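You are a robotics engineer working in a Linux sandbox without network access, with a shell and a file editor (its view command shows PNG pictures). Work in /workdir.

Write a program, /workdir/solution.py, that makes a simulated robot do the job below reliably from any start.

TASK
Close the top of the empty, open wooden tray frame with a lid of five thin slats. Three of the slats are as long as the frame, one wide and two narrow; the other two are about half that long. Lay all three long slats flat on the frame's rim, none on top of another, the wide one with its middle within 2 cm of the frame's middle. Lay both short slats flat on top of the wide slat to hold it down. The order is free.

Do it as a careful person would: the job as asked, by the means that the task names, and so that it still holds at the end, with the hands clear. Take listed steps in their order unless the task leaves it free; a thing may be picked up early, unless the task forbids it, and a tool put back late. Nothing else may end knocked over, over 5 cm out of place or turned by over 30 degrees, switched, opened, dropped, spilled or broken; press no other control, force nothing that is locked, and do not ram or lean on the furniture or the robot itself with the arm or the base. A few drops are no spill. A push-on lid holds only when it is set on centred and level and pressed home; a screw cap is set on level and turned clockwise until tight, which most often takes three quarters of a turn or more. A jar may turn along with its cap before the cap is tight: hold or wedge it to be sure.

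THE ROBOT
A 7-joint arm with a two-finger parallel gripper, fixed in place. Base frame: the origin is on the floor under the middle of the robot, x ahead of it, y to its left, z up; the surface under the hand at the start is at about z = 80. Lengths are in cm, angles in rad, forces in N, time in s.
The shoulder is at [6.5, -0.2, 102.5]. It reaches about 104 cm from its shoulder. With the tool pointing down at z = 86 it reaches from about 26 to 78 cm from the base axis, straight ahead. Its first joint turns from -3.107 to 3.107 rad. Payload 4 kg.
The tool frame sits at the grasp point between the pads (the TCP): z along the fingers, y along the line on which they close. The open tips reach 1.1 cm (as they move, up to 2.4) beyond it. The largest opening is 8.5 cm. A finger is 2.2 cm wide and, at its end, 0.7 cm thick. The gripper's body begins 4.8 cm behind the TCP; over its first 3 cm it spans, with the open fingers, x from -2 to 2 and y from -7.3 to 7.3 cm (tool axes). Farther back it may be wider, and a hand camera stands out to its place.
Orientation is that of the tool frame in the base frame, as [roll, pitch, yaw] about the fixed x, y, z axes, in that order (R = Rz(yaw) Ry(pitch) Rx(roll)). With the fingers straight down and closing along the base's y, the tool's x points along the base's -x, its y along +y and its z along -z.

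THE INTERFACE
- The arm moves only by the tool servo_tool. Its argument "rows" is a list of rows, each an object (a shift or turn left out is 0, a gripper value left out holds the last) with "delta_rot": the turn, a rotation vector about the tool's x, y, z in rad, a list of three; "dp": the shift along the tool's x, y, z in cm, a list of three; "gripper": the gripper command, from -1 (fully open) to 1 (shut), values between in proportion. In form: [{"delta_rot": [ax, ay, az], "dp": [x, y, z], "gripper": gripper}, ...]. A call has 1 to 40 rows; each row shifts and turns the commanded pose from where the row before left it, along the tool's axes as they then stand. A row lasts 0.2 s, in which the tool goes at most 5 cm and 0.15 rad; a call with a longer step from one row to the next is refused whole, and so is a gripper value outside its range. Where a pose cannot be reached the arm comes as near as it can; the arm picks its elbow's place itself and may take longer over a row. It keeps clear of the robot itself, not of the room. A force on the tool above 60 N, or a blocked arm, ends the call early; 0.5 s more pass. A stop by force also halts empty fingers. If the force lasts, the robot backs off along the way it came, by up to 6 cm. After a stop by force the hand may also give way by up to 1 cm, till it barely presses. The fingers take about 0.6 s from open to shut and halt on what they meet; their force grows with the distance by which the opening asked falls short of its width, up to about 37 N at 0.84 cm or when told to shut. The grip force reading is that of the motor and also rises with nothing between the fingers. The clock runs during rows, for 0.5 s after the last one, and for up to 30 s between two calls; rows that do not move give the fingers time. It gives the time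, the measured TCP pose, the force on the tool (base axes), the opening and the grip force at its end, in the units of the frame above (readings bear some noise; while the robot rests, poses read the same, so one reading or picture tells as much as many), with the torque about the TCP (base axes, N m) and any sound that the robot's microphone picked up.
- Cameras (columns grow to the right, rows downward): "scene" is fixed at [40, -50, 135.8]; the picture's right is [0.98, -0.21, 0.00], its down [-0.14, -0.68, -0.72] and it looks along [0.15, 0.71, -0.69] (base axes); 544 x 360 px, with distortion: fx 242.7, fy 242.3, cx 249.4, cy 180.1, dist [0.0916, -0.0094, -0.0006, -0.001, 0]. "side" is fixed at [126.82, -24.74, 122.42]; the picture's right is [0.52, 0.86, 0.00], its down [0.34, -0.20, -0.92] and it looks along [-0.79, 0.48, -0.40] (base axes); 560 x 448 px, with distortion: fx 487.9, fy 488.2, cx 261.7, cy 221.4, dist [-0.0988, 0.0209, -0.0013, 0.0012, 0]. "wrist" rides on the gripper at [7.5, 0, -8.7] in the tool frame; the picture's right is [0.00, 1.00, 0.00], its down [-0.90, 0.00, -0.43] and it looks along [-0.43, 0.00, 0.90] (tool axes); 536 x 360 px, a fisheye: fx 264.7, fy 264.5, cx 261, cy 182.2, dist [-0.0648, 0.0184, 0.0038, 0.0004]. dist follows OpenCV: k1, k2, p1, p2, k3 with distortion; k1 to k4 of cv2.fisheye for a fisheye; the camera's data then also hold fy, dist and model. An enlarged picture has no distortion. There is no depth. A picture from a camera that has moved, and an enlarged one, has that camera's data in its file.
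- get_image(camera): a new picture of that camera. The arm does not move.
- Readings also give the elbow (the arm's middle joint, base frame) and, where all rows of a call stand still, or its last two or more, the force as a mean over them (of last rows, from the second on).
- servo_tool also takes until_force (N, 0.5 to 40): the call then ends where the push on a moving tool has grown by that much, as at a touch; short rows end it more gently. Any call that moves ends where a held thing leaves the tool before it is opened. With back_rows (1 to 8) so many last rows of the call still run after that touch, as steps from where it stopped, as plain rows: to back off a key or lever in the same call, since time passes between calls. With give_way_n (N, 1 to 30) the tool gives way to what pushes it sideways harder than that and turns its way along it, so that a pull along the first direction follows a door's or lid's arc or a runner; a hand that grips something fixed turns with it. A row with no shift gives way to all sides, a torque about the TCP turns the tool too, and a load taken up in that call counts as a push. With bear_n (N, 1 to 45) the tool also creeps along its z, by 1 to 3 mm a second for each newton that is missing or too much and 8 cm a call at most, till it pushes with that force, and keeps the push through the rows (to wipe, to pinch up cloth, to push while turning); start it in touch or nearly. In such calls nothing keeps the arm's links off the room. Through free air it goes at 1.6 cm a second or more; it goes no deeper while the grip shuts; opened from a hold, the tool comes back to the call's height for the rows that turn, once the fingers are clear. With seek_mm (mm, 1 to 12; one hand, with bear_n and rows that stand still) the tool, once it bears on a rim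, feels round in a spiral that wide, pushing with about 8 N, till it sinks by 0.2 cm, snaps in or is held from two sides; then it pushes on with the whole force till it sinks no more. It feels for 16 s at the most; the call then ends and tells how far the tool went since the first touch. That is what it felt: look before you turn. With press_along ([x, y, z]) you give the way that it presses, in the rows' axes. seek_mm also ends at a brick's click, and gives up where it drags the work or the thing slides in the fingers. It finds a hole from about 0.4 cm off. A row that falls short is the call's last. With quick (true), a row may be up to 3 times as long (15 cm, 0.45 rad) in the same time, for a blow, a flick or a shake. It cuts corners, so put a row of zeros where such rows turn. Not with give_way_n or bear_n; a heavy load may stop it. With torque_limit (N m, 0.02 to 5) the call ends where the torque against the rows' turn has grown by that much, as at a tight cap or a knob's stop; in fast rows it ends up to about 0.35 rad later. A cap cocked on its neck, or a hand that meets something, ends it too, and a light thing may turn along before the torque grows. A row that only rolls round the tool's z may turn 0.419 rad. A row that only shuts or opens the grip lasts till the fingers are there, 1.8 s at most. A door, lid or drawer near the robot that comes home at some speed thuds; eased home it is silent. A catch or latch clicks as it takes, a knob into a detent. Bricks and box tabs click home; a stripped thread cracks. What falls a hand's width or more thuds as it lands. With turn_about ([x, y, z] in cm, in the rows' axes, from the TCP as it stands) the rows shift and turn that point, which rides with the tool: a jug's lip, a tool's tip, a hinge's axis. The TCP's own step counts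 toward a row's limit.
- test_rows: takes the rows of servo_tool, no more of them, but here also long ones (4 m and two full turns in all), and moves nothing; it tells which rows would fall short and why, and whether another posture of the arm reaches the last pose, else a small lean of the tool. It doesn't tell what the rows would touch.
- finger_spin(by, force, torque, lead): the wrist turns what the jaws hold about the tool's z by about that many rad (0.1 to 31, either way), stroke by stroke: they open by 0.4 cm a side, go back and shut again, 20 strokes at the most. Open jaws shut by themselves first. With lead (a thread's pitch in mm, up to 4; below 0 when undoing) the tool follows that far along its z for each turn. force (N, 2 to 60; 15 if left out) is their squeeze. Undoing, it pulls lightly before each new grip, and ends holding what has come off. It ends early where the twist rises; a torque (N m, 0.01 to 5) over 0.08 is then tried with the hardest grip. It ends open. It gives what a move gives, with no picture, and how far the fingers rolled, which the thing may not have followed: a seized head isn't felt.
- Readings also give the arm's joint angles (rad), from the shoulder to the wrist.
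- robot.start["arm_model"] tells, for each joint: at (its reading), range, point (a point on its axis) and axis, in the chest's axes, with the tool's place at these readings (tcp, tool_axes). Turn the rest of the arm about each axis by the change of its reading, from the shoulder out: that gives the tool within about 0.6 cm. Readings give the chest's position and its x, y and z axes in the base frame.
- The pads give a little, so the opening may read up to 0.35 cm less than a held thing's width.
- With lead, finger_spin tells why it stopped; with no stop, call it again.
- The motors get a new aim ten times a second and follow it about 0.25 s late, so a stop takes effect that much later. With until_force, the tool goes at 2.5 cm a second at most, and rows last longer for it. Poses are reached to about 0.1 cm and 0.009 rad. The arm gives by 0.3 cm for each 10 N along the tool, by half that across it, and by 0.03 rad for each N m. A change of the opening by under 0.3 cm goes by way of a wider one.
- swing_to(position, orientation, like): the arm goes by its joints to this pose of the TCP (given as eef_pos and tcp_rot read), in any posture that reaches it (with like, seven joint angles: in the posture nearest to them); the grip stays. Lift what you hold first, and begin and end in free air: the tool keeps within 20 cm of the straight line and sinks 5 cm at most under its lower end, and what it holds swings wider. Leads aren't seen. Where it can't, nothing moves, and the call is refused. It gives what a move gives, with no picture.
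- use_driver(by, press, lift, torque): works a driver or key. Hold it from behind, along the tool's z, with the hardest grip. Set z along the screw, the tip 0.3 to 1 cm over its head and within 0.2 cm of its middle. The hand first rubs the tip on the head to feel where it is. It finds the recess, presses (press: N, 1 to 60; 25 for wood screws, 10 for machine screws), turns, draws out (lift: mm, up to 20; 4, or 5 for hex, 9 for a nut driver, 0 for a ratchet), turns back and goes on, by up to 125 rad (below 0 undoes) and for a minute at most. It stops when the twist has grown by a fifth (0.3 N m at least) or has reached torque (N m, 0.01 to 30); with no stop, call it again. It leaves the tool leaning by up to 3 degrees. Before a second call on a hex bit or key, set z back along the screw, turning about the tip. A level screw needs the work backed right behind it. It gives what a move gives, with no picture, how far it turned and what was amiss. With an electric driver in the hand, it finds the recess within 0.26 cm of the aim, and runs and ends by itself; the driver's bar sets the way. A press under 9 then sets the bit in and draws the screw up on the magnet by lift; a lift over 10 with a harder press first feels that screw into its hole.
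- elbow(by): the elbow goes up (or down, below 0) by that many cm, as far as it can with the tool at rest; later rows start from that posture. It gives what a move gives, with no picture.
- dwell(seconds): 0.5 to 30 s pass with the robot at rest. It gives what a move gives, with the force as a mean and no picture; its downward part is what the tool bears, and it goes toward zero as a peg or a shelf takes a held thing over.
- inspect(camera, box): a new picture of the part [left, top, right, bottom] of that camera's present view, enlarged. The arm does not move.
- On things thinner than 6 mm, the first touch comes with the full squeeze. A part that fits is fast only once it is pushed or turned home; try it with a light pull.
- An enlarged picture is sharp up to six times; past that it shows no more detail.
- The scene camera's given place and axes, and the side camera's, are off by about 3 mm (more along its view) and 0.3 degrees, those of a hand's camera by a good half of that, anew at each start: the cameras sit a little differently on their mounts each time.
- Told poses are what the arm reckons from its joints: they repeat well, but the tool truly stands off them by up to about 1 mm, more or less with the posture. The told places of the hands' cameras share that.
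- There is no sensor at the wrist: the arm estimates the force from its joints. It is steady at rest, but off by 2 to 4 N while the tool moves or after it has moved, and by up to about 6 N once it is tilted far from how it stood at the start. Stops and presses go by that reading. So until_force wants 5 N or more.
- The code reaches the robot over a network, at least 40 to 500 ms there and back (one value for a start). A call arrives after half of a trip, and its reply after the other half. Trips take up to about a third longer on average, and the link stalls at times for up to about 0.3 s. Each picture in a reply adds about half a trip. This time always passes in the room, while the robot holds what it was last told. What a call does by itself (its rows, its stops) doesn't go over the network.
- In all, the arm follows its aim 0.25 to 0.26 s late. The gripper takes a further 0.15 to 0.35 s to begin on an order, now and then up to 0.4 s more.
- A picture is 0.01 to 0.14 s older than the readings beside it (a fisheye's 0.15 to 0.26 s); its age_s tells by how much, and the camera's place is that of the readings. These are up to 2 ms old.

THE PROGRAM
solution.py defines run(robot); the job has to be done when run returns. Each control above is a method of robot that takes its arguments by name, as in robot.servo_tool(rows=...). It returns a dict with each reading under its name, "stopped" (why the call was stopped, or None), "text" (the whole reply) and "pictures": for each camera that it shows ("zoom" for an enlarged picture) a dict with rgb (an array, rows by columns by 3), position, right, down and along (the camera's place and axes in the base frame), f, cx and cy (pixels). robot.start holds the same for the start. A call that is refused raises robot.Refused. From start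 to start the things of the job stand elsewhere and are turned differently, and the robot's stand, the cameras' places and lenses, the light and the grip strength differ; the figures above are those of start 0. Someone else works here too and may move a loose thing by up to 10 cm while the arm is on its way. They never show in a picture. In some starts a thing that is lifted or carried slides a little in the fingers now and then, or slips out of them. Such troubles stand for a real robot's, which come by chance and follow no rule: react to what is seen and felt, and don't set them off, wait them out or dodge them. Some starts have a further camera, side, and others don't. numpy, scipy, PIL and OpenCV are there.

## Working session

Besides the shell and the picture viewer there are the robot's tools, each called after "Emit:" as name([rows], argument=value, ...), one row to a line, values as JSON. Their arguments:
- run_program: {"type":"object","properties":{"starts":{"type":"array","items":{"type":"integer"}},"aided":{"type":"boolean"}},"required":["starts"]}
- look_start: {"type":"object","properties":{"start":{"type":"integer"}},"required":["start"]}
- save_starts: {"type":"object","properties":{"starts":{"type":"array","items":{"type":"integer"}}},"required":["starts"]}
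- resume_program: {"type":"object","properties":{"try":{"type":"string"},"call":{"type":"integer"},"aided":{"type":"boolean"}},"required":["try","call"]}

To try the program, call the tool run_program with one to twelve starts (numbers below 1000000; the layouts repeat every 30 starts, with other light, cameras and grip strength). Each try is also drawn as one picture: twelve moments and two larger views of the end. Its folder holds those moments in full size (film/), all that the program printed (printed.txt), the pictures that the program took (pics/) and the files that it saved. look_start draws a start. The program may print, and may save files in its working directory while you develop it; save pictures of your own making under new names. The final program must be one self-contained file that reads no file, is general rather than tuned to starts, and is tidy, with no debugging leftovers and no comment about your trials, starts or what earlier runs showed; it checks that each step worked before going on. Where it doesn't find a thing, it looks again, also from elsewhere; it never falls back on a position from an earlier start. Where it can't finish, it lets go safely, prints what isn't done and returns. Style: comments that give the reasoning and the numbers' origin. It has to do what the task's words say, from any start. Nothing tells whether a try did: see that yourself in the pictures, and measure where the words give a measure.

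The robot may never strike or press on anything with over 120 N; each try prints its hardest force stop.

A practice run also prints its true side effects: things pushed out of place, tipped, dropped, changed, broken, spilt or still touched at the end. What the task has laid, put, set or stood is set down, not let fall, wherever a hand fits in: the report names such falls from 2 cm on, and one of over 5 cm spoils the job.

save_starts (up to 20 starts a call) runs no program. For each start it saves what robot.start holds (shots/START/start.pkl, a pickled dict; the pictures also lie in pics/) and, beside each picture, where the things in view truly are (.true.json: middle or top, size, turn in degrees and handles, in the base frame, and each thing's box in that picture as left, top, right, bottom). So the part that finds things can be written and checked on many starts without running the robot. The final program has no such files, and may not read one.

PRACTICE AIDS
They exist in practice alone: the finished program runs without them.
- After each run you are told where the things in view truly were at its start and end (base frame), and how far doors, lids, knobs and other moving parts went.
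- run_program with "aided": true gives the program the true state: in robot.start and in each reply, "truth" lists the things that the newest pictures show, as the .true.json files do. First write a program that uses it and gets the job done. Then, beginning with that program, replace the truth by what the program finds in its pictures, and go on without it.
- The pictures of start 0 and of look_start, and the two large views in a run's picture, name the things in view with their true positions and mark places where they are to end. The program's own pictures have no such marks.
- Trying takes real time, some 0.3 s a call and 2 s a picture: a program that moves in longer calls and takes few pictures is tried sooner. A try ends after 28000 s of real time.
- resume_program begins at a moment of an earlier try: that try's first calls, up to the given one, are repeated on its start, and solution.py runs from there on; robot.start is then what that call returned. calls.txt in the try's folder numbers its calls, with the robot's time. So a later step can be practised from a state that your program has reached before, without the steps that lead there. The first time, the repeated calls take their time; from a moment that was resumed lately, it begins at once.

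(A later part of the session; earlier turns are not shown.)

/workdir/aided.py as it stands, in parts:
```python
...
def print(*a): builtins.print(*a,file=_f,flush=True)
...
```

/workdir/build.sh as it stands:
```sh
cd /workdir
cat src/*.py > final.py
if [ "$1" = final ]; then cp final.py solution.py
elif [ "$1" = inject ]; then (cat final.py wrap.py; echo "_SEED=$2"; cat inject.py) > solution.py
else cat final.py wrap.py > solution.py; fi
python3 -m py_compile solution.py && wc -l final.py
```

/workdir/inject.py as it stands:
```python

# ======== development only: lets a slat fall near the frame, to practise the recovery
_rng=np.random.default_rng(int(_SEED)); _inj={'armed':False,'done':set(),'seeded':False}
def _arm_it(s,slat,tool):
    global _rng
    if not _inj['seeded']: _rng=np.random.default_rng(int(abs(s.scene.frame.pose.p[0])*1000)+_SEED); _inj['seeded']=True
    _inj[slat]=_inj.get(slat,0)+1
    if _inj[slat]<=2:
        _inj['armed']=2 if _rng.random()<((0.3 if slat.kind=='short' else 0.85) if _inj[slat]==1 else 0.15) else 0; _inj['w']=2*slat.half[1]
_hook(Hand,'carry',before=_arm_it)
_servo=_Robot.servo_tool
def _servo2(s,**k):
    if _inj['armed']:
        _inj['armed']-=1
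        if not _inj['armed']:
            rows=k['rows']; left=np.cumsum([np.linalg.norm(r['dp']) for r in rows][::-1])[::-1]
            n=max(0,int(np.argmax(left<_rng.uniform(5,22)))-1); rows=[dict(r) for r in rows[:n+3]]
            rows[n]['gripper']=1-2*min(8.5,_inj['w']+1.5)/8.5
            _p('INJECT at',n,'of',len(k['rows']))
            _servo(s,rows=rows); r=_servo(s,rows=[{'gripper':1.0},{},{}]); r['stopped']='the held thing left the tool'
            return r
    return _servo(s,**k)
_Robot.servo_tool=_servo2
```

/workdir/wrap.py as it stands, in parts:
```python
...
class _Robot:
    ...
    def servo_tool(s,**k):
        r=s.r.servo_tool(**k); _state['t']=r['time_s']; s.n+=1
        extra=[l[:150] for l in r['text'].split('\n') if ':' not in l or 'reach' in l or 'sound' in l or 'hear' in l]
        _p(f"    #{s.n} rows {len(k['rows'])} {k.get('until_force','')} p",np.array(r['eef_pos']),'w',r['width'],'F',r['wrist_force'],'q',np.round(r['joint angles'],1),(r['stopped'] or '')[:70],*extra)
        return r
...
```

Emit:
resume_program(try="021_start133", call=44)

```text
start 133: the program ran to its end; ended at 103 s after 0 calls; force stops 0; side effects: none; picture: runs/025_start133/film.png
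truly, at the start (base frame, cm): long slat middle [87.8, 20.8, 80.6], turned -45.0 degrees; tray frame middle [51.8, 27.9, 82.3], turned 153.0 degrees; long slat middle [63.5, -8.1, 80.6], turned -22.0 degrees; wide slat middle [35.2, 68.4, 80.6], turned 135.0 degrees; short slat middle [25.9, 22.6, 80.6], turned 138.0 degrees; short slat middle [17.0, 36.3, 80.6], turned -161.0 degrees; dry leaf middle [42.3, 52.2, 80.5], turned 71.0 degrees; pencil middle [12.7, 69.3, 80.4], turned 138.0 degrees; dry leaf middle [56.5, 48.3, 80.5], turned -16.0 degrees
truly, at the end (base frame, cm): long slat middle [87.8, 20.8, 80.6], turned -45.0 degrees; tray frame middle [51.8, 27.9, 82.3], turned 153.0 degrees; long slat middle [54.1, 32.6, 85.2], turned -28.0 degrees; wide slat middle [38.4, 69.9, 80.6], turned 141.0 degrees; short slat middle [25.9, 22.6, 80.6], turned 138.0 degrees; short slat middle [17.0, 36.3, 80.6], turned -161.0 degrees; dry leaf middle [42.3, 52.2, 80.5], turned 71.0 degrees; pencil middle [12.7, 69.3, 80.4], turned 138.0 degrees; dry seed middle [52.9, 74.7, 80.5], turned 145.0 degrees; dry leaf middle [52.8, 78.5, 80.4], turned 3.0 degrees; dry leaf middle [55.2, 59.8, 80.2], turned 36.0 degrees; tray bottom middle [37.5, 93.8, 84.9], turned 143.0 degrees; nail middle [25.9, 93.9, 84.2], turned 143.0 degrees; tray frame middle [37.5, 93.8, 82.3], turned 143.0 degrees; dry leaf middle [54.6, 83.9, 80.4], turned 92.0 degrees; nail middle [27.8, 96.7, 85.3], turned 169.0 degrees
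time_s: 102.7
eef_pos: [32.82, 66.73, 95.4]
tcp_rot: [2.946, -0.08, 2.372]
wrist_force: [-0.4, -0.3, 0.6]
mean force: [-0.38, -0.3, 0.61]
torque: [0.13, -0.14, -0.08]
width: 8.53
finger_force: 0.0
joint angles: [1.178, 0.944, -0.028, 0.677, 0.026, 1.311, 1.168]
elbow: [19.49, 31.31, 127.2]
joints allow a turn about the tool's z of: [4.538, -2.094]
chest position: [0.02, 0.0, 102.47]
chest axes: [[1.0, 0.0, 0.0], [0.0, 1.0, 0.0], [0.0, 0.0, 1.0]]
```

```bash
cd /workdir && cat > solution.py <<'EOF'
def run(robot):
    s = robot.start
    print({k: s.get(k) for k in ("stopped", "eef_pos", "width", "wrist_force", "finger_force", "time_s")})
    r = robot.servo_tool(rows=[{"dp": [0, 0, -1.0]}] * 4 + [{}])
    print(r["text"][:700])
EOF
```

```text
(no output)
```

Emit:
resume_program(try="021_start133", call=41)

```text
start 133: the program ran to its end; ended at 100 s after 1 calls; force stops 0; side effects: none; picture: runs/026_start133/film.png
truly, at the start (base frame, cm): long slat middle [87.8, 20.8, 80.6], turned -45.0 degrees; tray frame middle [51.8, 27.9, 82.3], turned 153.0 degrees; long slat middle [63.5, -8.1, 80.6], turned -22.0 degrees; wide slat middle [35.2, 68.4, 80.6], turned 135.0 degrees; short slat middle [25.9, 22.6, 80.6], turned 138.0 degrees; short slat middle [17.0, 36.3, 80.6], turned -161.0 degrees; dry leaf middle [42.3, 52.2, 80.5], turned 71.0 degrees; pencil middle [12.7, 69.3, 80.4], turned 138.0 degrees; dry leaf middle [56.5, 48.3, 80.5], turned -16.0 degrees
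truly, at the end (base frame, cm): long slat middle [87.8, 20.8, 80.6], turned -45.0 degrees; tray frame middle [51.8, 27.9, 82.3], turned 153.0 degrees; long slat middle [54.1, 32.6, 85.2], turned -28.0 degrees; wide slat middle [38.6, 69.5, 80.6], turned 140.0 degrees; short slat middle [25.9, 22.6, 80.6], turned 138.0 degrees; short slat middle [17.0, 36.3, 80.6], turned -161.0 degrees; dry leaf middle [42.3, 52.2, 80.5], turned 71.0 degrees; dry seed middle [52.9, 74.7, 80.5], turned 145.0 degrees; dry leaf middle [55.2, 59.8, 80.2], turned 36.0 degrees; dry leaf middle [52.8, 78.5, 80.4], turned 3.0 degrees; nail middle [33.4, 88.3, 84.0], turned 143.0 degrees; pencil middle [12.7, 69.3, 80.4], turned 138.0 degrees; dry leaf middle [54.6, 83.9, 80.4], turned 92.0 degrees; tray bottom middle [37.5, 93.8, 84.9], turned 143.0 degrees; tray frame middle [37.5, 93.8, 82.3], turned 143.0 degrees; dry leaf middle [56.5, 48.3, 80.5], turned -16.0 degrees
{'stopped': None, 'eef_pos': [35.79, 68.39, 83.77], 'width': 0.0, 'wrist_force': [0.2, 0.8, 14.7], 'finger_force': 20.0, 'time_s': 98.0}
time_s: 99.7
eef_pos: [36.56, 67.12, 86.01]
tcp_rot: [3.141, -0.348, 2.355]
wrist_force: [0.0, 1.0, 0.7]
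torque: [-0.06, -0.03, -0.16]
width: 0.0
finger_force: 20.5
joint angles: [0.96, 1.223, -0.232, 0.421, -0.12, 1.421, 1.337]
elbow: [29.09, 32.1, 116.9]
joints allow a turn about the tool's z of: [4.538, -1.745]
chest position: [0.02, 0.0, 102.47]
chest axes: [[1.0, 0.0, 0.0], [0.0, 1.0, 0.0], [0.0, 0.0, 1.0]]
```

Emit:
resume_program(try="021_start133", call=40)

```text
start 133: the program ran to its end; ended at 98 s after 1 calls; force stops 0; side effects: none; picture: runs/027_start133/film.png
truly, at the start (base frame, cm): long slat middle [87.8, 20.8, 80.6], turned -45.0 degrees; tray frame middle [51.8, 27.9, 82.3], turned 153.0 degrees; long slat middle [63.5, -8.1, 80.6], turned -22.0 degrees; wide slat middle [35.2, 68.4, 80.6], turned 135.0 degrees; short slat middle [25.9, 22.6, 80.6], turned 138.0 degrees; short slat middle [17.0, 36.3, 80.6], turned -161.0 degrees; dry leaf middle [42.3, 52.2, 80.5], turned 71.0 degrees; pencil middle [12.7, 69.3, 80.4], turned 138.0 degrees; dry leaf middle [56.5, 48.3, 80.5], turned -16.0 degrees
truly, at the end (base frame, cm): long slat middle [87.8, 20.8, 80.6], turned -45.0 degrees; tray frame middle [51.8, 27.9, 82.3], turned 153.0 degrees; long slat middle [54.1, 32.6, 85.2], turned -28.0 degrees; wide slat middle [41.0, 72.1, 80.6], turned 141.0 degrees; short slat middle [25.9, 22.6, 80.6], turned 138.0 degrees; short slat middle [17.0, 36.3, 80.6], turned -161.0 degrees; dry leaf middle [42.3, 52.2, 80.5], turned 71.0 degrees; dry seed middle [52.9, 74.7, 80.5], turned 145.0 degrees; dry leaf middle [55.2, 59.8, 80.2], turned 36.0 degrees; dry leaf middle [52.8, 78.5, 80.4], turned 3.0 degrees; nail middle [33.4, 88.3, 84.0], turned 143.0 degrees; pencil middle [12.7, 69.3, 80.4], turned 138.0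 degrees; dry leaf middle [54.6, 83.9, 80.4], turned 92.0 degrees; tray bottom middle [37.5, 93.8, 84.9], turned 143.0 degrees; tray frame middle [37.5, 93.8, 82.3], turned 143.0 degrees; dry leaf middle [56.5, 48.3, 80.5], turned -16.0 degrees
{'stopped': None, 'eef_pos': [35.66, 68.19, 82.73], 'width': 7.88, 'wrist_force': [-0.7, 0.4, 5.3], 'finger_force': 1.4, 'time_s': 96.1}
time_s: 97.8
eef_pos: [36.54, 67.11, 86.03]
tcp_rot: [3.14, -0.349, 2.358]
wrist_force: [-0.2, 0.6, -0.3]
torque: [0.01, 0.0, -0.08]
width: 7.8
finger_force: 0.1
joint angles: [0.96, 1.22, -0.232, 0.428, -0.12, 1.417, 1.34]
elbow: [29.09, 32.0, 117.11]
joints allow a turn about the tool's z of: [4.538, -1.745]
chest position: [0.02, 0.0, 102.47]
chest axes: [[1.0, 0.0, 0.0], [0.0, 1.0, 0.0], [0.0, 0.0, 1.0]]
```

```bash
cd /workdir && sh build.sh final && md5sum solution.py good_021.py
```

```text
1168 final.py
c13a190ce434cb66b36f8bebb74d099a  solution.py
c13a190ce434cb66b36f8bebb74d099a  good_021.py
```

Emit:
run_program(starts=[140,141,142,143,144,145,146,147,148,149], aided=false)

```text
start 140: the program ran to its end; ended at 222 s after 117 calls; force stops 0; side effects: none; picture: runs/028_start140/film.png
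truly, at the start (base frame, cm): long slat middle [76.7, 14.6, 80.6], turned 133.0 degrees; tray frame middle [48.2, 35.1, 82.3], turned 137.0 degrees; long slat middle [59.3, 3.3, 80.6], turned 172.0 degrees; wide slat middle [9.5, 68.8, 80.6], turned 135.0 degrees; short slat middle [26.5, 31.2, 80.6], turned 119.0 degrees; short slat middle [29.8, 50.8, 80.6], turned 2.0 degrees
truly, at the end (base frame, cm): long slat middle [44.8, 31.1, 85.2], turned 137.0 degrees; tray frame middle [48.2, 35.1, 82.3], turned 137.0 degrees; long slat middle [52.0, 38.9, 85.2], turned 137.0 degrees; wide slat middle [48.4, 35.0, 85.2], turned -43.0 degrees; short slat middle [53.0, 30.2, 86.4], turned -43.0 degrees; short slat middle [43.2, 39.4, 86.4], turned -43.0 degrees; dry leaf middle [58.4, 48.3, 80.3], turned 78.0 degrees; dry leaf middle [56.5, 55.4, 80.5], turned -16.0 degrees; dry leaf middle [42.3, 59.3, 80.5], turned 71.0 degrees; dry leaf middle [79.2, 28.3, 80.2], turned 66.0 degrees; dry leaf middle [69.4, 59.0, 80.4], turned -178.0 degrees; dry leaf middle [81.4, 44.3, 80.5], turned 106.0 degrees; dry leaf middle [55.2, 66.9, 80.2], turned 36.0 degrees; dry leaf middle [71.3, 61.3, 80.7], turned -78.0 degrees; dry leaf middle [66.6, 69.8, 80.3], turned 164.0 degrees
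The lid is laid.

start 141: the program ran to its end; ended at 278 s after 130 calls; force stops 0; side effects: none; picture: runs/028_start141/film.png
truly, at the start (base frame, cm): long slat middle [87.3, 17.8, 80.6], turned 75.0 degrees; tray frame middle [50.2, 36.1, 82.3], turned 135.0 degrees; long slat middle [62.2, 7.1, 80.6], turned 135.0 degrees; wide slat middle [26.8, 69.6, 80.6], turned 135.0 degrees; short slat middle [51.9, 2.7, 80.6], turned -119.0 degrees; short slat middle [35.2, 25.3, 80.6], turned 148.0 degrees
truly, at the end (base frame, cm): long slat middle [46.4, 32.5, 85.2], turned -45.0 degrees; tray frame middle [50.2, 36.1, 82.3], turned 135.0 degrees; long slat middle [54.1, 39.8, 85.2], turned 135.0 degrees; wide slat middle [50.1, 36.2, 85.2], turned -45.0 degrees; short slat middle [54.9, 31.4, 86.4], turned 135.0 degrees; short slat middle [45.3, 40.9, 86.4], turned -45.0 degrees; dry leaf middle [58.4, 48.3, 80.3], turned 78.0 degrees; dry leaf middle [56.5, 55.4, 80.5], turned -16.0 degrees; dry leaf middle [42.3, 59.3, 80.5], turned 71.0 degrees; dry leaf middle [79.2, 28.3, 80.2], turned 66.0 degrees; dry leaf middle [69.4, 59.0, 80.4], turned -178.0 degrees; dry leaf middle [81.4, 44.3, 80.5], turned 106.0 degrees; dry leaf middle [55.2, 66.9, 80.2], turned 36.0 degrees; dry leaf middle [71.3, 61.3, 80.7], turned -78.0 degrees; dry leaf middle [66.6, 69.8, 80.3], turned 164.0 degrees; dry leaf middle [74.3, 65.9, 80.4], turned 82.0 degrees
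Setback with a short slat: the slat slipped out of the fingers
The lid is laid.

start 142: the program ran to its end; ended at 341 s after 160 calls; force stops 0; side effects: none; picture: runs/028_start142/film.png
truly, at the start (base frame, cm): long slat middle [81.2, 17.0, 80.6], turned 42.0 degrees; tray frame middle [61.0, 38.6, 82.3], turned 135.0 degrees; long slat middle [62.7, 12.9, 80.6], turned -121.0 degrees; wide slat middle [23.3, 36.7, 80.6], turned 135.0 degrees; short slat middle [48.3, 27.8, 80.6], turned 46.0 degrees; short slat middle [41.2, 48.3, 80.6], turned 136.0 degrees
truly, at the end (base frame, cm): long slat middle [57.4, 34.8, 85.2], turned -44.0 degrees; tray frame middle [61.0, 38.6, 82.3], turned 135.0 degrees; long slat middle [64.8, 42.5, 85.2], turned 136.0 degrees; wide slat middle [61.2, 38.6, 85.2], turned -44.0 degrees; short slat middle [65.9, 33.9, 86.4], turned -45.0 degrees; short slat middle [56.3, 43.3, 86.4], turned -44.0 degrees; dry leaf middle [65.5, 48.3, 80.3], turned 78.0 degrees; dry leaf middle [63.6, 55.4, 80.5], turned -16.0 degrees; dry leaf middle [49.4, 59.3, 80.5], turned 71.0 degrees; dry leaf middle [53.9, 62.2, 80.2], turned 70.0 degrees; dry leaf middle [86.3, 28.3, 80.2], turned 66.0 degrees; dry leaf middle [76.5, 59.0, 80.4], turned -178.0 degrees; dry leaf middle [88.4, 44.3, 80.5], turned 106.0 degrees; dry leaf middle [78.4, 61.3, 80.7], turned -78.0 degrees; dry leaf middle [62.3, 66.9, 80.2], turned 36.0 degrees; dry leaf middle [73.7, 69.8, 80.3], turned 164.0 degrees
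Setback with a short slat: the slat slipped out of the fingers
Setback with a short slat: the slat slipped out of the fingers
Setback with a short slat: the slat slipped out of the fingers
The lid is laid.

start 143: the program ran to its end; ended at 204 s after 110 calls; force stops 0; side effects: none; picture: runs/028_start143/film.png
truly, at the start (base frame, cm): long slat middle [75.6, 14.2, 80.6], turned -35.0 degrees; tray frame middle [46.7, 32.5, 82.3], turned 135.0 degrees; long slat middle [68.1, -4.0, 80.6], turned 45.0 degrees; wide slat middle [9.4, 54.9, 80.6], turned 135.0 degrees; short slat middle [35.5, 19.2, 80.6], turned -34.0 degrees; short slat middle [19.2, 33.2, 80.6], turned 85.0 degrees; dry leaf middle [75.6, 24.7, 80.2], turned 66.0 degrees
truly, at the end (base frame, cm): long slat middle [43.0, 28.9, 85.2], turned -45.0 degrees; tray frame middle [46.7, 32.5, 82.3], turned 135.0 degrees; long slat middle [50.5, 36.3, 85.2], turned -45.0 degrees; wide slat middle [46.8, 32.5, 85.2], turned -45.0 degrees; short slat middle [51.5, 27.8, 86.4], turned -45.0 degrees; short slat middle [41.9, 37.4, 86.4], turned 135.0 degrees; dry leaf middle [54.9, 44.7, 80.3], turned 78.0 degrees; dry leaf middle [53.0, 51.9, 80.5], turned -16.0 degrees; dry leaf middle [38.8, 55.7, 80.5], turned 71.0 degrees; dry leaf middle [43.3, 58.7, 80.2], turned 70.0 degrees; dry leaf middle [75.6, 24.7, 80.2], turned 66.0 degrees; dry leaf middle [65.9, 55.4, 80.4], turned -178.0 degrees; dry leaf middle [77.8, 40.8, 80.5], turned 106.0 degrees; dry leaf middle [51.7, 63.4, 80.2], turned 36.0 degrees; dry leaf middle [67.8, 57.8, 80.7], turned -78.0 degrees; dry leaf middle [63.1, 66.2, 80.3], turned 164.0 degrees
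The lid is laid.

start 144: the program ran to its end; ended at 212 s after 110 calls; force stops 0; side effects: none; picture: runs/028_start144/film.png
truly, at the start (base frame, cm): long slat middle [87.3, 18.8, 80.6], turned 141.0 degrees; tray frame middle [61.9, 37.5, 82.3], turned 41.0 degrees; long slat middle [62.6, 10.0, 80.6], turned 88.0 degrees; wide slat middle [20.4, 53.9, 80.6], turned 135.0 degrees; short slat middle [39.0, 26.2, 80.6], turned 45.0 degrees; short slat middle [46.2, 16.8, 80.6], turned 66.0 degrees; dry leaf middle [45.9, 62.8, 80.5], turned 71.0 degrees
truly, at the end (base frame, cm): long slat middle [58.7, 41.8, 85.2], turned -139.0 degrees; tray frame middle [61.9, 37.5, 82.3], turned 41.0 degrees; long slat middle [65.5, 33.7, 85.2], turned 41.0 degrees; wide slat middle [62.0, 37.6, 85.2], turned 41.0 degrees; short slat middle [67.1, 41.9, 86.4], turned 40.0 degrees; short slat middle [56.9, 33.2, 86.4], turned 41.0 degrees; dry leaf middle [62.0, 51.8, 80.3], turned 78.0 degrees; dry leaf middle [60.1, 58.9, 80.5], turned -16.0 degrees; dry leaf middle [82.7, 31.8, 80.2], turned 66.0 degrees; dry leaf middle [84.9, 47.8, 80.5], turned 106.0 degrees; dry leaf middle [72.9, 62.5, 80.4], turned -178.0 degrees; dry leaf middle [74.8, 64.9, 80.7], turned -78.0 degrees; dry leaf middle [45.9, 62.8, 80.5], turned 71.0 degrees; dry leaf middle [50.4, 65.7, 80.2], turned 70.0 degrees; dry leaf middle [58.7, 70.5, 80.2], turned 36.0 degrees; dry leaf middle [85.3, 63.3, 80.4], turned -55.0 degrees
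The lid is laid.

start 145: the program ran to its end; ended at 225 s after 110 calls; force stops 0; side effects: none; picture: runs/028_start145/film.png
truly, at the start (base frame, cm): long slat middle [87.3, 16.0, 80.6], turned -107.0 degrees; tray frame middle [64.1, 29.7, 82.3], turned 57.0 degrees; long slat middle [65.3, -7.4, 80.6], turned 100.0 degrees; wide slat middle [25.4, 71.9, 80.6], turned 135.0 degrees; short slat middle [43.9, 11.8, 80.6], turned -99.0 degrees; short slat middle [51.5, 41.6, 80.6], turned -158.0 degrees; dry leaf middle [45.9, 55.7, 80.5], turned 71.0 degrees; pencil middle [16.3, 72.8, 80.4], turned 138.0 degrees
truly, at the end (base frame, cm): long slat middle [59.8, 32.5, 85.2], turned -123.0 degrees; tray frame middle [64.1, 29.7, 82.3], turned 57.0 degrees; long slat middle [68.7, 26.8, 85.2], turned -123.0 degrees; wide slat middle [64.3, 29.7, 85.2], turned 57.0 degrees; short slat middle [60.6, 24.0, 86.4], turned -123.0 degrees; short slat middle [67.7, 35.4, 86.4], turned -123.0 degrees; dry leaf middle [62.0, 44.7, 80.3], turned 78.0 degrees; dry leaf middle [82.7, 24.7, 80.2], turned 66.0 degrees; dry leaf middle [60.1, 51.9, 80.5], turned -16.0 degrees; dry leaf middle [84.9, 40.8, 80.5], turned 106.0 degrees; dry leaf middle [72.9, 55.4, 80.4], turned -178.0 degrees; dry leaf middle [74.8, 57.8, 80.7], turned -78.0 degrees; dry leaf middle [45.9, 55.7, 80.5], turned 71.0 degrees; dry leaf middle [50.4, 58.7, 80.2], turned 70.0 degrees; dry leaf middle [85.3, 56.2, 80.4], turned -55.0 degrees; dry leaf middle [58.7, 63.4, 80.2], turned 36.0 degrees
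The lid is laid.

start 146: the program ran to its end; ended at 216 s after 110 calls; force stops 0; side effects: none; picture: runs/028_start146/film.png
truly, at the start (base frame, cm): long slat middle [76.8, 16.8, 80.6], turned -69.0 degrees; tray frame middle [50.6, 42.2, 82.3], turned 142.0 degrees; long slat middle [56.3, 8.3, 80.6], turned 173.0 degrees; wide slat middle [16.0, 62.8, 80.6], turned 135.0 degrees; short slat middle [42.4, 23.2, 80.6], turned 86.0 degrees; short slat middle [16.8, 45.7, 80.6], turned -73.0 degrees; dry leaf middle [62.0, 51.8, 80.3], turned 78.0 degrees
truly, at the end (base frame, cm): long slat middle [47.4, 38.2, 85.2], turned -38.0 degrees; tray frame middle [50.6, 42.2, 82.3], turned 142.0 degrees; long slat middle [54.0, 46.5, 85.2], turned 142.0 degrees; wide slat middle [50.6, 42.4, 85.2], turned -38.0 degrees; short slat middle [55.8, 38.1, 86.4], turned -38.0 degrees; short slat middle [45.2, 46.5, 86.4], turned 142.0 degrees; dry leaf middle [62.0, 51.8, 80.3], turned 78.0 degrees; dry leaf middle [60.1, 58.9, 80.5], turned -16.0 degrees; dry leaf middle [45.9, 62.8, 80.5], turned 71.0 degrees; dry leaf middle [72.9, 62.5, 80.4], turned -178.0 degrees; dry leaf middle [58.7, 70.5, 80.2], turned 36.0 degrees; dry leaf middle [82.7, 31.8, 80.2], turned 66.0 degrees; dry leaf middle [74.8, 64.9, 80.7], turned -78.0 degrees; dry leaf middle [84.9, 47.8, 80.5], turned 106.0 degrees; dry leaf middle [70.2, 73.3, 80.3], turned 164.0 degrees; dry leaf middle [77.8, 69.5, 80.4], turned 82.0 degrees
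The lid is laid.

start 147: the program ran to its end; ended at 253 s after 110 calls; force stops 0; side effects: none; picture: runs/028_start147/film.png
truly, at the start (base frame, cm): long slat middle [70.5, -58.9, 80.6], turned 173.0 degrees; tray frame middle [61.0, -15.0, 82.3], turned 90.0 degrees; long slat middle [44.2, -51.4, 80.6], turned -164.0 degrees; wide slat middle [46.4, 33.1, 80.6], turned 90.0 degrees; short slat middle [37.7, -17.2, 80.6], turned -155.0 degrees; short slat middle [40.8, 10.9, 80.6], turned 140.0 degrees
truly, at the end (base frame, cm): long slat middle [55.8, -15.0, 85.2], turned 90.0 degrees; tray frame middle [61.0, -15.0, 82.3], turned 90.0 degrees; long slat middle [66.4, -14.9, 85.2], turned 90.0 degrees; wide slat middle [61.1, -14.8, 85.2], turned -90.0 degrees; short slat middle [61.1, -21.6, 86.4], turned 90.0 degrees; short slat middle [61.1, -8.2, 86.4], turned 90.0 degrees; dry leaf middle [75.5, -12.2, 80.3], turned 33.0 degrees; dry leaf middle [79.1, -5.8, 80.5], turned -61.0 degrees; dry leaf middle [71.8, 7.0, 80.5], turned 26.0 degrees; dry leaf middle [76.0, -41.0, 80.2], turned 21.0 degrees; dry leaf middle [90.8, -12.3, 80.4], turned 137.0 degrees; dry leaf middle [88.9, -31.2, 80.5], turned 61.0 degrees; dry leaf middle [86.3, 3.3, 80.2], turned -9.0 degrees; dry leaf middle [93.8, -12.0, 80.7], turned -123.0 degrees; dry leaf middle [96.4, -2.8, 80.3], turned 119.0 degrees; dry leaf middle [99.2, -10.9, 80.4], turned 37.0 degrees
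The lid is laid.

start 148: the program ran to its end; ended at 292 s after 143 calls; force stops 0; side effects: none; picture: runs/028_start148/film.png
truly, at the start (base frame, cm): long slat middle [75.7, 8.8, 80.6], turned 29.0 degrees; tray frame middle [49.0, 32.3, 82.3], turned -33.0 degrees; long slat middle [63.4, 20.4, 80.6], turned 39.0 degrees; wide slat middle [33.6, 71.5, 80.6], turned 135.0 degrees; short slat middle [46.2, 6.4, 80.6], turned 142.0 degrees; short slat middle [31.0, 41.8, 80.6], turned -121.0 degrees; dry leaf middle [75.6, 24.7, 80.2], turned 66.0 degrees
truly, at the end (base frame, cm): long slat middle [46.0, 28.0, 85.2], turned -33.0 degrees; tray frame middle [49.0, 32.3, 82.3], turned -33.0 degrees; long slat middle [51.8, 36.9, 85.2], turned -33.0 degrees; wide slat middle [48.9, 32.5, 85.2], turned -33.0 degrees; short slat middle [54.7, 28.8, 86.4], turned 147.0 degrees; short slat middle [43.4, 36.0, 86.4], turned 147.0 degrees; dry leaf middle [54.9, 44.7, 80.3], turned 78.0 degrees; dry leaf middle [53.0, 51.9, 80.5], turned -16.0 degrees; dry leaf middle [75.6, 24.7, 80.2], turned 66.0 degrees; dry leaf middle [38.8, 55.7, 80.5], turned 71.0 degrees; dry leaf middle [65.9, 55.4, 80.4], turned -178.0 degrees; dry leaf middle [77.8, 40.8, 80.5], turned 106.0 degrees; dry leaf middle [67.8, 57.8, 80.7], turned -78.0 degrees; dry leaf middle [51.7, 63.4, 80.2], turned 36.0 degrees; dry leaf middle [63.1, 66.2, 80.3], turned 164.0 degrees; dry leaf middle [70.8, 62.4, 80.4], turned 82.0 degrees
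Setback with a short slat: the slat slipped out of the fingers
Setback with a short slat: the slat slipped out of the fingers
The lid is laid.

start 149: the program ran to its end; ended at 208 s after 110 calls; force stops 0; side effects: none; picture: runs/028_start149/film.png
truly, at the start (base frame, cm): long slat middle [88.8, 16.7, 80.6], turned 43.0 degrees; tray frame middle [48.1, 33.5, 82.3], turned -46.0 degrees; long slat middle [68.6, -0.1, 80.6], turned -23.0 degrees; wide slat middle [5.2, 56.3, 80.6], turned 135.0 degrees; short slat middle [45.4, 7.6, 80.6], turned -65.0 degrees; short slat middle [31.0, 49.0, 80.6], turned -125.0 degrees
truly, at the end (base frame, cm): long slat middle [44.6, 29.8, 85.2], turned -46.0 degrees; tray frame middle [48.1, 33.5, 82.3], turned -46.0 degrees; long slat middle [52.0, 37.3, 85.2], turned -46.0 degrees; wide slat middle [48.2, 33.6, 85.2], turned -46.0 degrees; short slat middle [53.0, 28.7, 86.4], turned -46.0 degrees; short slat middle [43.4, 38.5, 86.4], turned -45.0 degrees; dry leaf middle [58.4, 48.3, 80.3], turned 78.0 degrees; dry leaf middle [56.5, 55.4, 80.5], turned -16.0 degrees; dry leaf middle [42.3, 59.3, 80.5], turned 71.0 degrees; dry leaf middle [46.9, 62.2, 80.2], turned 70.0 degrees; dry leaf middle [79.2, 28.3, 80.2], turned 66.0 degrees; dry leaf middle [69.4, 59.0, 80.4], turned -178.0 degrees; dry leaf middle [81.4, 44.3, 80.5], turned 106.0 degrees; dry leaf middle [55.2, 66.9, 80.2], turned 36.0 degrees; dry leaf middle [71.3, 61.3, 80.7], turned -78.0 degrees
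The lid is laid.
```

Emit:
run_program(starts=[150,151,152,153,154,155,156,157,158,159], aided=false)

```text
start 150: the program ran to its end; ended at 227 s after 110 calls; force stops 0; side effects: none; picture: runs/029_start150/film.png
truly, at the start (base frame, cm): long slat middle [85.6, 19.9, 80.6], turned -110.0 degrees; tray frame middle [50.2, 36.1, 82.3], turned 135.0 degrees; long slat middle [68.9, -4.7, 80.6], turned 58.0 degrees; wide slat middle [9.2, 45.1, 80.6], turned 135.0 degrees; short slat middle [54.4, 4.2, 80.6], turned 140.0 degrees; short slat middle [38.9, 24.7, 80.6], turned 175.0 degrees
truly, at the end (base frame, cm): long slat middle [46.7, 32.3, 85.2], turned 135.0 degrees; tray frame middle [50.2, 36.1, 82.3], turned 135.0 degrees; long slat middle [54.1, 39.9, 85.2], turned -45.0 degrees; wide slat middle [50.4, 36.1, 85.2], turned -45.0 degrees; short slat middle [55.1, 31.3, 86.4], turned 135.0 degrees; short slat middle [45.4, 40.9, 86.4], turned -45.0 degrees; dry leaf middle [58.4, 48.3, 80.3], turned 78.0 degrees; dry leaf middle [56.5, 55.4, 80.5], turned -16.0 degrees; dry leaf middle [42.3, 59.3, 80.5], turned 71.0 degrees; dry leaf middle [46.9, 62.2, 80.2], turned 70.0 degrees; dry leaf middle [79.2, 28.3, 80.2], turned 66.0 degrees; dry leaf middle [69.4, 59.0, 80.4], turned -178.0 degrees; dry leaf middle [81.4, 44.3, 80.5], turned 106.0 degrees; dry leaf middle [55.2, 66.9, 80.2], turned 36.0 degrees; dry leaf middle [71.3, 61.3, 80.7], turned -78.0 degrees; dry leaf middle [66.6, 69.8, 80.3], turned 164.0 degrees
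The lid is laid.

start 151: the program ran to its end; ended at 244 s after 110 calls; force stops 0; side effects: none; picture: runs/029_start151/film.png
truly, at the start (base frame, cm): long slat middle [68.5, 11.5, 80.6], turned -76.0 degrees; tray frame middle [41.4, 39.2, 82.3], turned -41.0 degrees; long slat middle [51.0, 4.2, 80.6], turned 141.0 degrees; wide slat middle [19.7, 59.4, 80.6], turned 135.0 degrees; short slat middle [30.2, 22.6, 80.6], turned 76.0 degrees; short slat middle [19.0, 32.7, 80.6], turned 159.0 degrees; dry leaf middle [51.4, 48.3, 80.3], turned 78.0 degrees; dry leaf middle [72.1, 28.3, 80.2], turned 66.0 degrees; dry leaf middle [49.4, 55.4, 80.5], turned -16.0 degrees; dry leaf middle [74.3, 44.3, 80.5], turned 106.0 degrees; dry leaf middle [35.2, 59.3, 80.5], turned 71.0 degrees; dry leaf middle [62.3, 59.0, 80.4], turned -178.0 degrees; dry leaf middle [39.8, 62.2, 80.2], turned 70.0 degrees
truly, at the end (base frame, cm): long slat middle [38.0, 35.2, 85.2], turned -41.0 degrees; tray frame middle [41.4, 39.2, 82.3], turned -41.0 degrees; long slat middle [45.0, 43.2, 85.2], turned 139.0 degrees; wide slat middle [41.6, 39.1, 85.2], turned -41.0 degrees; short slat middle [46.4, 34.6, 86.4], turned -41.0 degrees; short slat middle [36.1, 43.7, 86.4], turned -41.0 degrees; dry leaf middle [51.4, 48.3, 80.3], turned 78.0 degrees; dry leaf middle [49.4, 55.4, 80.5], turned -16.0 degrees; dry leaf middle [35.2, 59.3, 80.5], turned 71.0 degrees; dry leaf middle [62.3, 59.0, 80.4], turned -178.0 degrees; dry leaf middle [48.1, 66.9, 80.2], turned 36.0 degrees; dry leaf middle [72.1, 28.3, 80.2], turned 66.0 degrees; dry leaf middle [64.2, 61.3, 80.7], turned -78.0 degrees; dry leaf middle [74.3, 44.3, 80.5], turned 106.0 degrees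; dry leaf middle [59.6, 69.8, 80.3], turned 164.0 degrees; dry leaf middle [67.2, 65.9, 80.4], turned 82.0 degrees
The lid is laid.

start 152: the program ran to its end; ended at 244 s after 113 calls; force stops 0; side effects: none; picture: runs/029_start152/film.png
truly, at the start (base frame, cm): long slat middle [70.9, 11.7, 80.6], turned 161.0 degrees; tray frame middle [33.4, 28.1, 82.3], turned -43.0 degrees; long slat middle [59.0, 26.2, 80.6], turned 46.0 degrees; wide slat middle [11.7, 53.6, 80.6], turned 135.0 degrees; short slat middle [42.6, 5.3, 80.6], turned -73.0 degrees; short slat middle [11.1, 35.3, 80.6], turned 79.0 degrees; dry leaf middle [35.2, 59.3, 80.5], turned 71.0 degrees; dry leaf middle [39.8, 62.2, 80.2], turned 70.0 degrees; dry leaf middle [51.4, 48.3, 80.3], turned 78.0 degrees; dry leaf middle [49.4, 55.4, 80.5], turned -16.0 degrees; pencil middle [5.7, 76.4, 80.4], turned 138.0 degrees
truly, at the end (base frame, cm): long slat middle [29.9, 24.1, 85.2], turned 137.0 degrees; tray frame middle [33.4, 28.1, 82.3], turned -43.0 degrees; long slat middle [37.1, 32.0, 85.2], turned -43.0 degrees; wide slat middle [33.6, 28.0, 85.2], turned -43.0 degrees; short slat middle [38.3, 23.4, 86.4], turned -43.0 degrees; short slat middle [28.4, 32.4, 86.4], turned 138.0 degrees; dry leaf middle [51.4, 48.3, 80.3], turned 78.0 degrees; dry leaf middle [49.4, 55.4, 80.5], turned -16.0 degrees; dry leaf middle [35.2, 59.3, 80.5], turned 71.0 degrees; dry leaf middle [39.8, 62.2, 80.2], turned 70.0 degrees; dry leaf middle [72.1, 28.3, 80.2], turned 66.0 degrees
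The lid is laid.

start 153: the program ran to its end; ended at 266 s after 138 calls; force stops 0; side effects: none; picture: runs/029_start153/film.png
truly, at the start (base frame, cm): long slat middle [82.0, 7.8, 80.6], turned -138.0 degrees; tray frame middle [49.5, 33.9, 82.3], turned -35.0 degrees; long slat middle [53.0, -7.1, 80.6], turned 154.0 degrees; wide slat middle [0.1, 44.8, 80.6], turned 135.0 degrees; short slat middle [39.7, 11.0, 80.6], turned -30.0 degrees; short slat middle [25.4, 31.7, 80.6], turned 86.0 degrees; dry leaf middle [54.9, 44.7, 80.3], turned 78.0 degrees; dry leaf middle [53.0, 51.9, 80.5], turned -16.0 degrees; dry leaf middle [38.8, 55.7, 80.5], turned 71.0 degrees; dry leaf middle [43.3, 58.7, 80.2], turned 70.0 degrees; dry leaf middle [75.6, 24.7, 80.2], turned 66.0 degrees; dry leaf middle [51.7, 63.4, 80.2], turned 36.0 degrees; dry leaf middle [65.9, 55.4, 80.4], turned -178.0 degrees
truly, at the end (base frame, cm): long slat middle [46.5, 29.7, 85.2], turned 145.0 degrees; tray frame middle [49.5, 33.9, 82.3], turned -35.0 degrees; long slat middle [52.7, 38.3, 85.2], turned 145.0 degrees; wide slat middle [49.5, 34.1, 85.2], turned -35.0 degrees; short slat middle [55.2, 30.1, 86.4], turned -35.0 degrees; short slat middle [44.0, 37.9, 86.4], turned -34.0 degrees; dry leaf middle [54.9, 44.7, 80.3], turned 78.0 degrees; dry leaf middle [53.0, 51.9, 80.5], turned -16.0 degrees; dry leaf middle [38.8, 55.7, 80.5], turned 71.0 degrees; dry leaf middle [75.6, 24.7, 80.2], turned 66.0 degrees; dry leaf middle [43.3, 58.7, 80.2], turned 70.0 degrees; dry leaf middle [65.9, 55.4, 80.4], turned -178.0 degrees; dry leaf middle [77.8, 40.8, 80.5], turned 106.0 degrees; dry leaf middle [67.8, 57.8, 80.7], turned -78.0 degrees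; dry leaf middle [51.7, 63.4, 80.2], turned 36.0 degrees; dry leaf middle [63.1, 66.2, 80.3], turned 164.0 degrees
Setback with a narrow slat: the slat slipped out of the fingers
Setback with a narrow slat: the slat slipped out of the fingers
The lid is laid.

start 154: the program ran to its end; ended at 228 s after 110 calls; force stops 0; side effects: none; picture: runs/029_start154/film.png
truly, at the start (base frame, cm): long slat middle [78.1, 13.6, 80.6], turned 76.0 degrees; tray frame middle [59.1, 40.7, 82.3], turned 133.0 degrees; long slat middle [53.5, 23.1, 80.6], turned -49.0 degrees; wide slat middle [27.2, 50.7, 80.6], turned 135.0 degrees; short slat middle [47.2, 14.7, 80.6], turned -15.0 degrees; short slat middle [32.7, 31.3, 80.6], turned 31.0 degrees
truly, at the end (base frame, cm): long slat middle [55.3, 37.3, 85.2], turned -47.0 degrees; tray frame middle [59.1, 40.7, 82.3], turned 133.0 degrees; long slat middle [63.2, 44.4, 85.2], turned -47.0 degrees; wide slat middle [59.4, 40.7, 85.2], turned -47.0 degrees; short slat middle [63.8, 35.9, 86.4], turned -47.0 degrees; short slat middle [54.7, 45.9, 86.4], turned 133.0 degrees; dry leaf middle [60.1, 58.9, 80.5], turned -16.0 degrees; dry leaf middle [82.7, 31.8, 80.2], turned 66.0 degrees; dry leaf middle [72.9, 62.5, 80.4], turned -178.0 degrees; dry leaf middle [84.9, 47.8, 80.5], turned 106.0 degrees; dry leaf middle [45.9, 62.8, 80.5], turned 71.0 degrees; dry leaf middle [74.8, 64.9, 80.7], turned -78.0 degrees; dry leaf middle [85.3, 63.3, 80.4], turned -55.0 degrees; dry leaf middle [77.8, 69.5, 80.4], turned 82.0 degrees; dry leaf middle [70.2, 73.3, 80.3], turned 164.0 degrees; dry leaf middle [89.4, 59.3, 80.4], turned 160.0 degrees
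The lid is laid.

start 155: the program ran to its end; ended at 263 s after 117 calls; force stops 0; side effects: none; picture: runs/029_start155/film.png
truly, at the start (base frame, cm): long slat middle [74.4, -18.9, 80.6], turned 31.0 degrees; tray frame middle [61.0, 20.0, 82.3], turned 90.0 degrees; long slat middle [46.1, -9.8, 80.6], turned -121.0 degrees; wide slat middle [55.7, 51.9, 80.6], turned 90.0 degrees; short slat middle [41.3, 19.3, 80.6], turned -31.0 degrees; short slat middle [43.8, 36.1, 80.6], turned -77.0 degrees; dry leaf middle [79.1, 29.2, 80.5], turned -61.0 degrees; dry leaf middle [71.8, 42.0, 80.5], turned 26.0 degrees
truly, at the end (base frame, cm): long slat middle [55.8, 20.2, 85.2], turned 90.0 degrees; tray frame middle [61.0, 20.0, 82.3], turned 90.0 degrees; long slat middle [66.4, 20.2, 85.2], turned -90.0 degrees; wide slat middle [61.1, 20.2, 85.2], turned 90.0 degrees; short slat middle [61.1, 13.4, 86.4], turned 90.0 degrees; short slat middle [61.1, 26.8, 86.4], turned -90.0 degrees; dry leaf middle [75.4, 22.8, 80.3], turned 33.0 degrees; dry leaf middle [79.1, 29.2, 80.5], turned -61.0 degrees; dry leaf middle [71.8, 42.0, 80.5], turned 26.0 degrees; dry leaf middle [77.1, 40.9, 80.2], turned 25.0 degrees; dry leaf middle [90.8, 22.7, 80.4], turned 137.0 degrees; dry leaf middle [86.3, 38.3, 80.2], turned -9.0 degrees; dry leaf middle [76.0, -6.0, 80.2], turned 21.0 degrees; dry leaf middle [93.8, 23.0, 80.7], turned -123.0 degrees; dry leaf middle [88.8, 3.8, 80.5], turned 61.0 degrees; dry leaf middle [96.4, 32.2, 80.3], turned 119.0 degrees
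The lid is laid.

start 156: the program ran to its end; ended at 206 s after 110 calls; force stops 0; side effects: none; picture: runs/029_start156/film.png
truly, at the start (base frame, cm): long slat middle [75.9, 8.5, 80.6], turned 137.0 degrees; tray frame middle [53.7, 32.5, 82.3], turned 135.0 degrees; long slat middle [52.4, 6.4, 80.6], turned -136.0 degrees; wide slat middle [30.5, 48.2, 80.6], turned 135.0 degrees; short slat middle [46.6, 17.0, 80.6], turned 59.0 degrees; short slat middle [28.7, 33.7, 80.6], turned 22.0 degrees; dry leaf middle [45.9, 55.8, 80.5], turned 71.0 degrees; dry leaf middle [62.0, 44.7, 80.3], turned 78.0 degrees; dry leaf middle [60.1, 51.9, 80.5], turned -16.0 degrees; dry leaf middle [50.4, 58.7, 80.2], turned 70.0 degrees
truly, at the end (base frame, cm): long slat middle [50.1, 28.8, 85.2], turned 135.0 degrees; tray frame middle [53.7, 32.5, 82.3], turned 135.0 degrees; long slat middle [57.7, 36.2, 85.2], turned 135.0 degrees; wide slat middle [53.8, 32.6, 85.2], turned -45.0 degrees; short slat middle [58.6, 27.7, 86.4], turned -45.0 degrees; short slat middle [49.0, 37.3, 86.4], turned -45.0 degrees; dry leaf middle [62.0, 44.7, 80.3], turned 78.0 degrees; dry leaf middle [60.1, 51.9, 80.5], turned -16.0 degrees; dry leaf middle [45.9, 55.8, 80.5], turned 71.0 degrees; dry leaf middle [50.4, 58.7, 80.2], turned 70.0 degrees; dry leaf middle [82.7, 24.7, 80.2], turned 66.0 degrees; dry leaf middle [72.9, 55.4, 80.4], turned -178.0 degrees; dry leaf middle [84.9, 40.8, 80.5], turned 106.0 degrees; dry leaf middle [58.7, 63.4, 80.2], turned 36.0 degrees; dry leaf middle [74.8, 57.8, 80.7], turned -78.0 degrees; dry leaf middle [70.2, 66.2, 80.3], turned 164.0 degrees
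The lid is laid.

start 157: the program ran to its end; ended at 224 s after 110 calls; force stops 0; side effects: none; picture: runs/029_start157/film.png
truly, at the start (base frame, cm): long slat middle [77.6, 14.8, 80.6], turned -126.0 degrees; tray frame middle [50.2, 36.1, 82.3], turned 135.0 degrees; long slat middle [62.2, 2.4, 80.6], turned 138.0 degrees; wide slat middle [14.4, 63.9, 80.6], turned 135.0 degrees; short slat middle [51.5, -0.2, 80.6], turned 135.0 degrees; short slat middle [16.9, 38.7, 80.6], turned -105.0 degrees
truly, at the end (base frame, cm): long slat middle [46.6, 32.4, 85.2], turned 135.0 degrees; tray frame middle [50.2, 36.1, 82.3], turned 135.0 degrees; long slat middle [54.1, 39.9, 85.2], turned 135.0 degrees; wide slat middle [50.3, 36.1, 85.2], turned -45.0 degrees; short slat middle [55.0, 31.3, 86.4], turned 135.0 degrees; short slat middle [45.5, 40.8, 86.4], turned -45.0 degrees; dry leaf middle [58.4, 48.3, 80.3], turned 78.0 degrees; dry leaf middle [56.5, 55.4, 80.5], turned -16.0 degrees; dry leaf middle [42.3, 59.3, 80.5], turned 71.0 degrees; dry leaf middle [79.2, 28.3, 80.2], turned 66.0 degrees; dry leaf middle [69.4, 59.0, 80.4], turned -178.0 degrees; dry leaf middle [81.4, 44.3, 80.5], turned 106.0 degrees; dry leaf middle [55.2, 66.9, 80.2], turned 36.0 degrees; dry leaf middle [71.3, 61.3, 80.7], turned -78.0 degrees; dry leaf middle [66.6, 69.8, 80.3], turned 164.0 degrees; dry leaf middle [74.3, 65.9, 80.4], turned 82.0 degrees
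The lid is laid.

start 158: the program ran to its end; ended at 237 s after 117 calls; force stops 0; side effects: none; picture: runs/029_start158/film.png
truly, at the start (base frame, cm): long slat middle [85.4, 17.4, 80.6], turned -89.0 degrees; tray frame middle [61.2, 37.8, 82.3], turned 132.0 degrees; long slat middle [68.8, 0.6, 80.6], turned 31.0 degrees; wide slat middle [24.2, 47.9, 80.6], turned 135.0 degrees; short slat middle [57.9, 11.7, 80.6], turned 154.0 degrees; short slat middle [48.5, 49.6, 80.6], turned 35.0 degrees; dry leaf middle [45.9, 62.8, 80.5], turned 71.0 degrees; dry leaf middle [50.4, 65.7, 80.2], turned 70.0 degrees
truly, at the end (base frame, cm): long slat middle [57.3, 34.4, 85.2], turned 133.0 degrees; tray frame middle [61.2, 37.8, 82.3], turned 133.0 degrees; long slat middle [65.1, 41.5, 85.2], turned -47.0 degrees; wide slat middle [61.2, 37.9, 85.2], turned -47.0 degrees; short slat middle [65.6, 32.9, 86.4], turned 132.0 degrees; short slat middle [56.6, 42.7, 86.4], turned -47.0 degrees; dry leaf middle [62.0, 51.8, 80.3], turned 78.0 degrees; dry leaf middle [82.7, 31.8, 80.2], turned 66.0 degrees; dry leaf middle [60.1, 58.9, 80.5], turned -16.0 degrees; dry leaf middle [84.9, 47.8, 80.5], turned 106.0 degrees; dry leaf middle [72.9, 62.5, 80.4], turned -178.0 degrees; dry leaf middle [45.9, 62.8, 80.5], turned 71.0 degrees; dry leaf middle [74.8, 64.9, 80.7], turned -78.0 degrees; dry leaf middle [50.4, 65.7, 80.2], turned 70.0 degrees; dry leaf middle [58.7, 70.5, 80.2], turned 36.0 degrees; dry leaf middle [85.3, 63.3, 80.4], turned -55.0 degrees
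The lid is laid.

start 159: the program ran to its end; ended at 216 s after 110 calls; force stops 0; side effects: none; picture: runs/029_start159/film.png
truly, at the start (base frame, cm): long slat middle [73.5, 9.9, 80.6], turned -178.0 degrees; tray frame middle [48.2, 39.7, 82.3], turned -38.0 degrees; long slat middle [49.6, 11.7, 80.6], turned -138.0 degrees; wide slat middle [25.3, 57.0, 80.6], turned 135.0 degrees; short slat middle [42.4, 18.4, 80.6], turned -135.0 degrees; short slat middle [35.0, 29.9, 80.6], turned 171.0 degrees; dry leaf middle [42.3, 59.3, 80.5], turned 71.0 degrees; dry leaf middle [56.5, 55.4, 80.5], turned -16.0 degrees
truly, at the end (base frame, cm): long slat middle [45.0, 35.5, 85.2], turned 142.0 degrees; tray frame middle [48.2, 39.7, 82.3], turned -38.0 degrees; long slat middle [51.5, 43.9, 85.2], turned 142.0 degrees; wide slat middle [48.2, 39.7, 85.2], turned -38.0 degrees; short slat middle [53.3, 35.6, 86.4], turned 142.0 degrees; short slat middle [42.7, 43.9, 86.4], turned 142.0 degrees; dry leaf middle [58.4, 48.3, 80.3], turned 78.0 degrees; dry leaf middle [56.5, 55.4, 80.5], turned -16.0 degrees; dry leaf middle [42.3, 59.3, 80.5], turned 71.0 degrees; dry leaf middle [69.4, 59.0, 80.4], turned -178.0 degrees; dry leaf middle [55.2, 66.9, 80.2], turned 36.0 degrees; dry leaf middle [71.3, 61.3, 80.7], turned -78.0 degrees; dry leaf middle [79.2, 28.3, 80.2], turned 66.0 degrees; dry leaf middle [81.4, 44.3, 80.5], turned 106.0 degrees; dry leaf middle [66.6, 69.8, 80.3], turned 164.0 degrees; dry leaf middle [74.3, 65.9, 80.4], turned 82.0 degrees
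The lid is laid.
```

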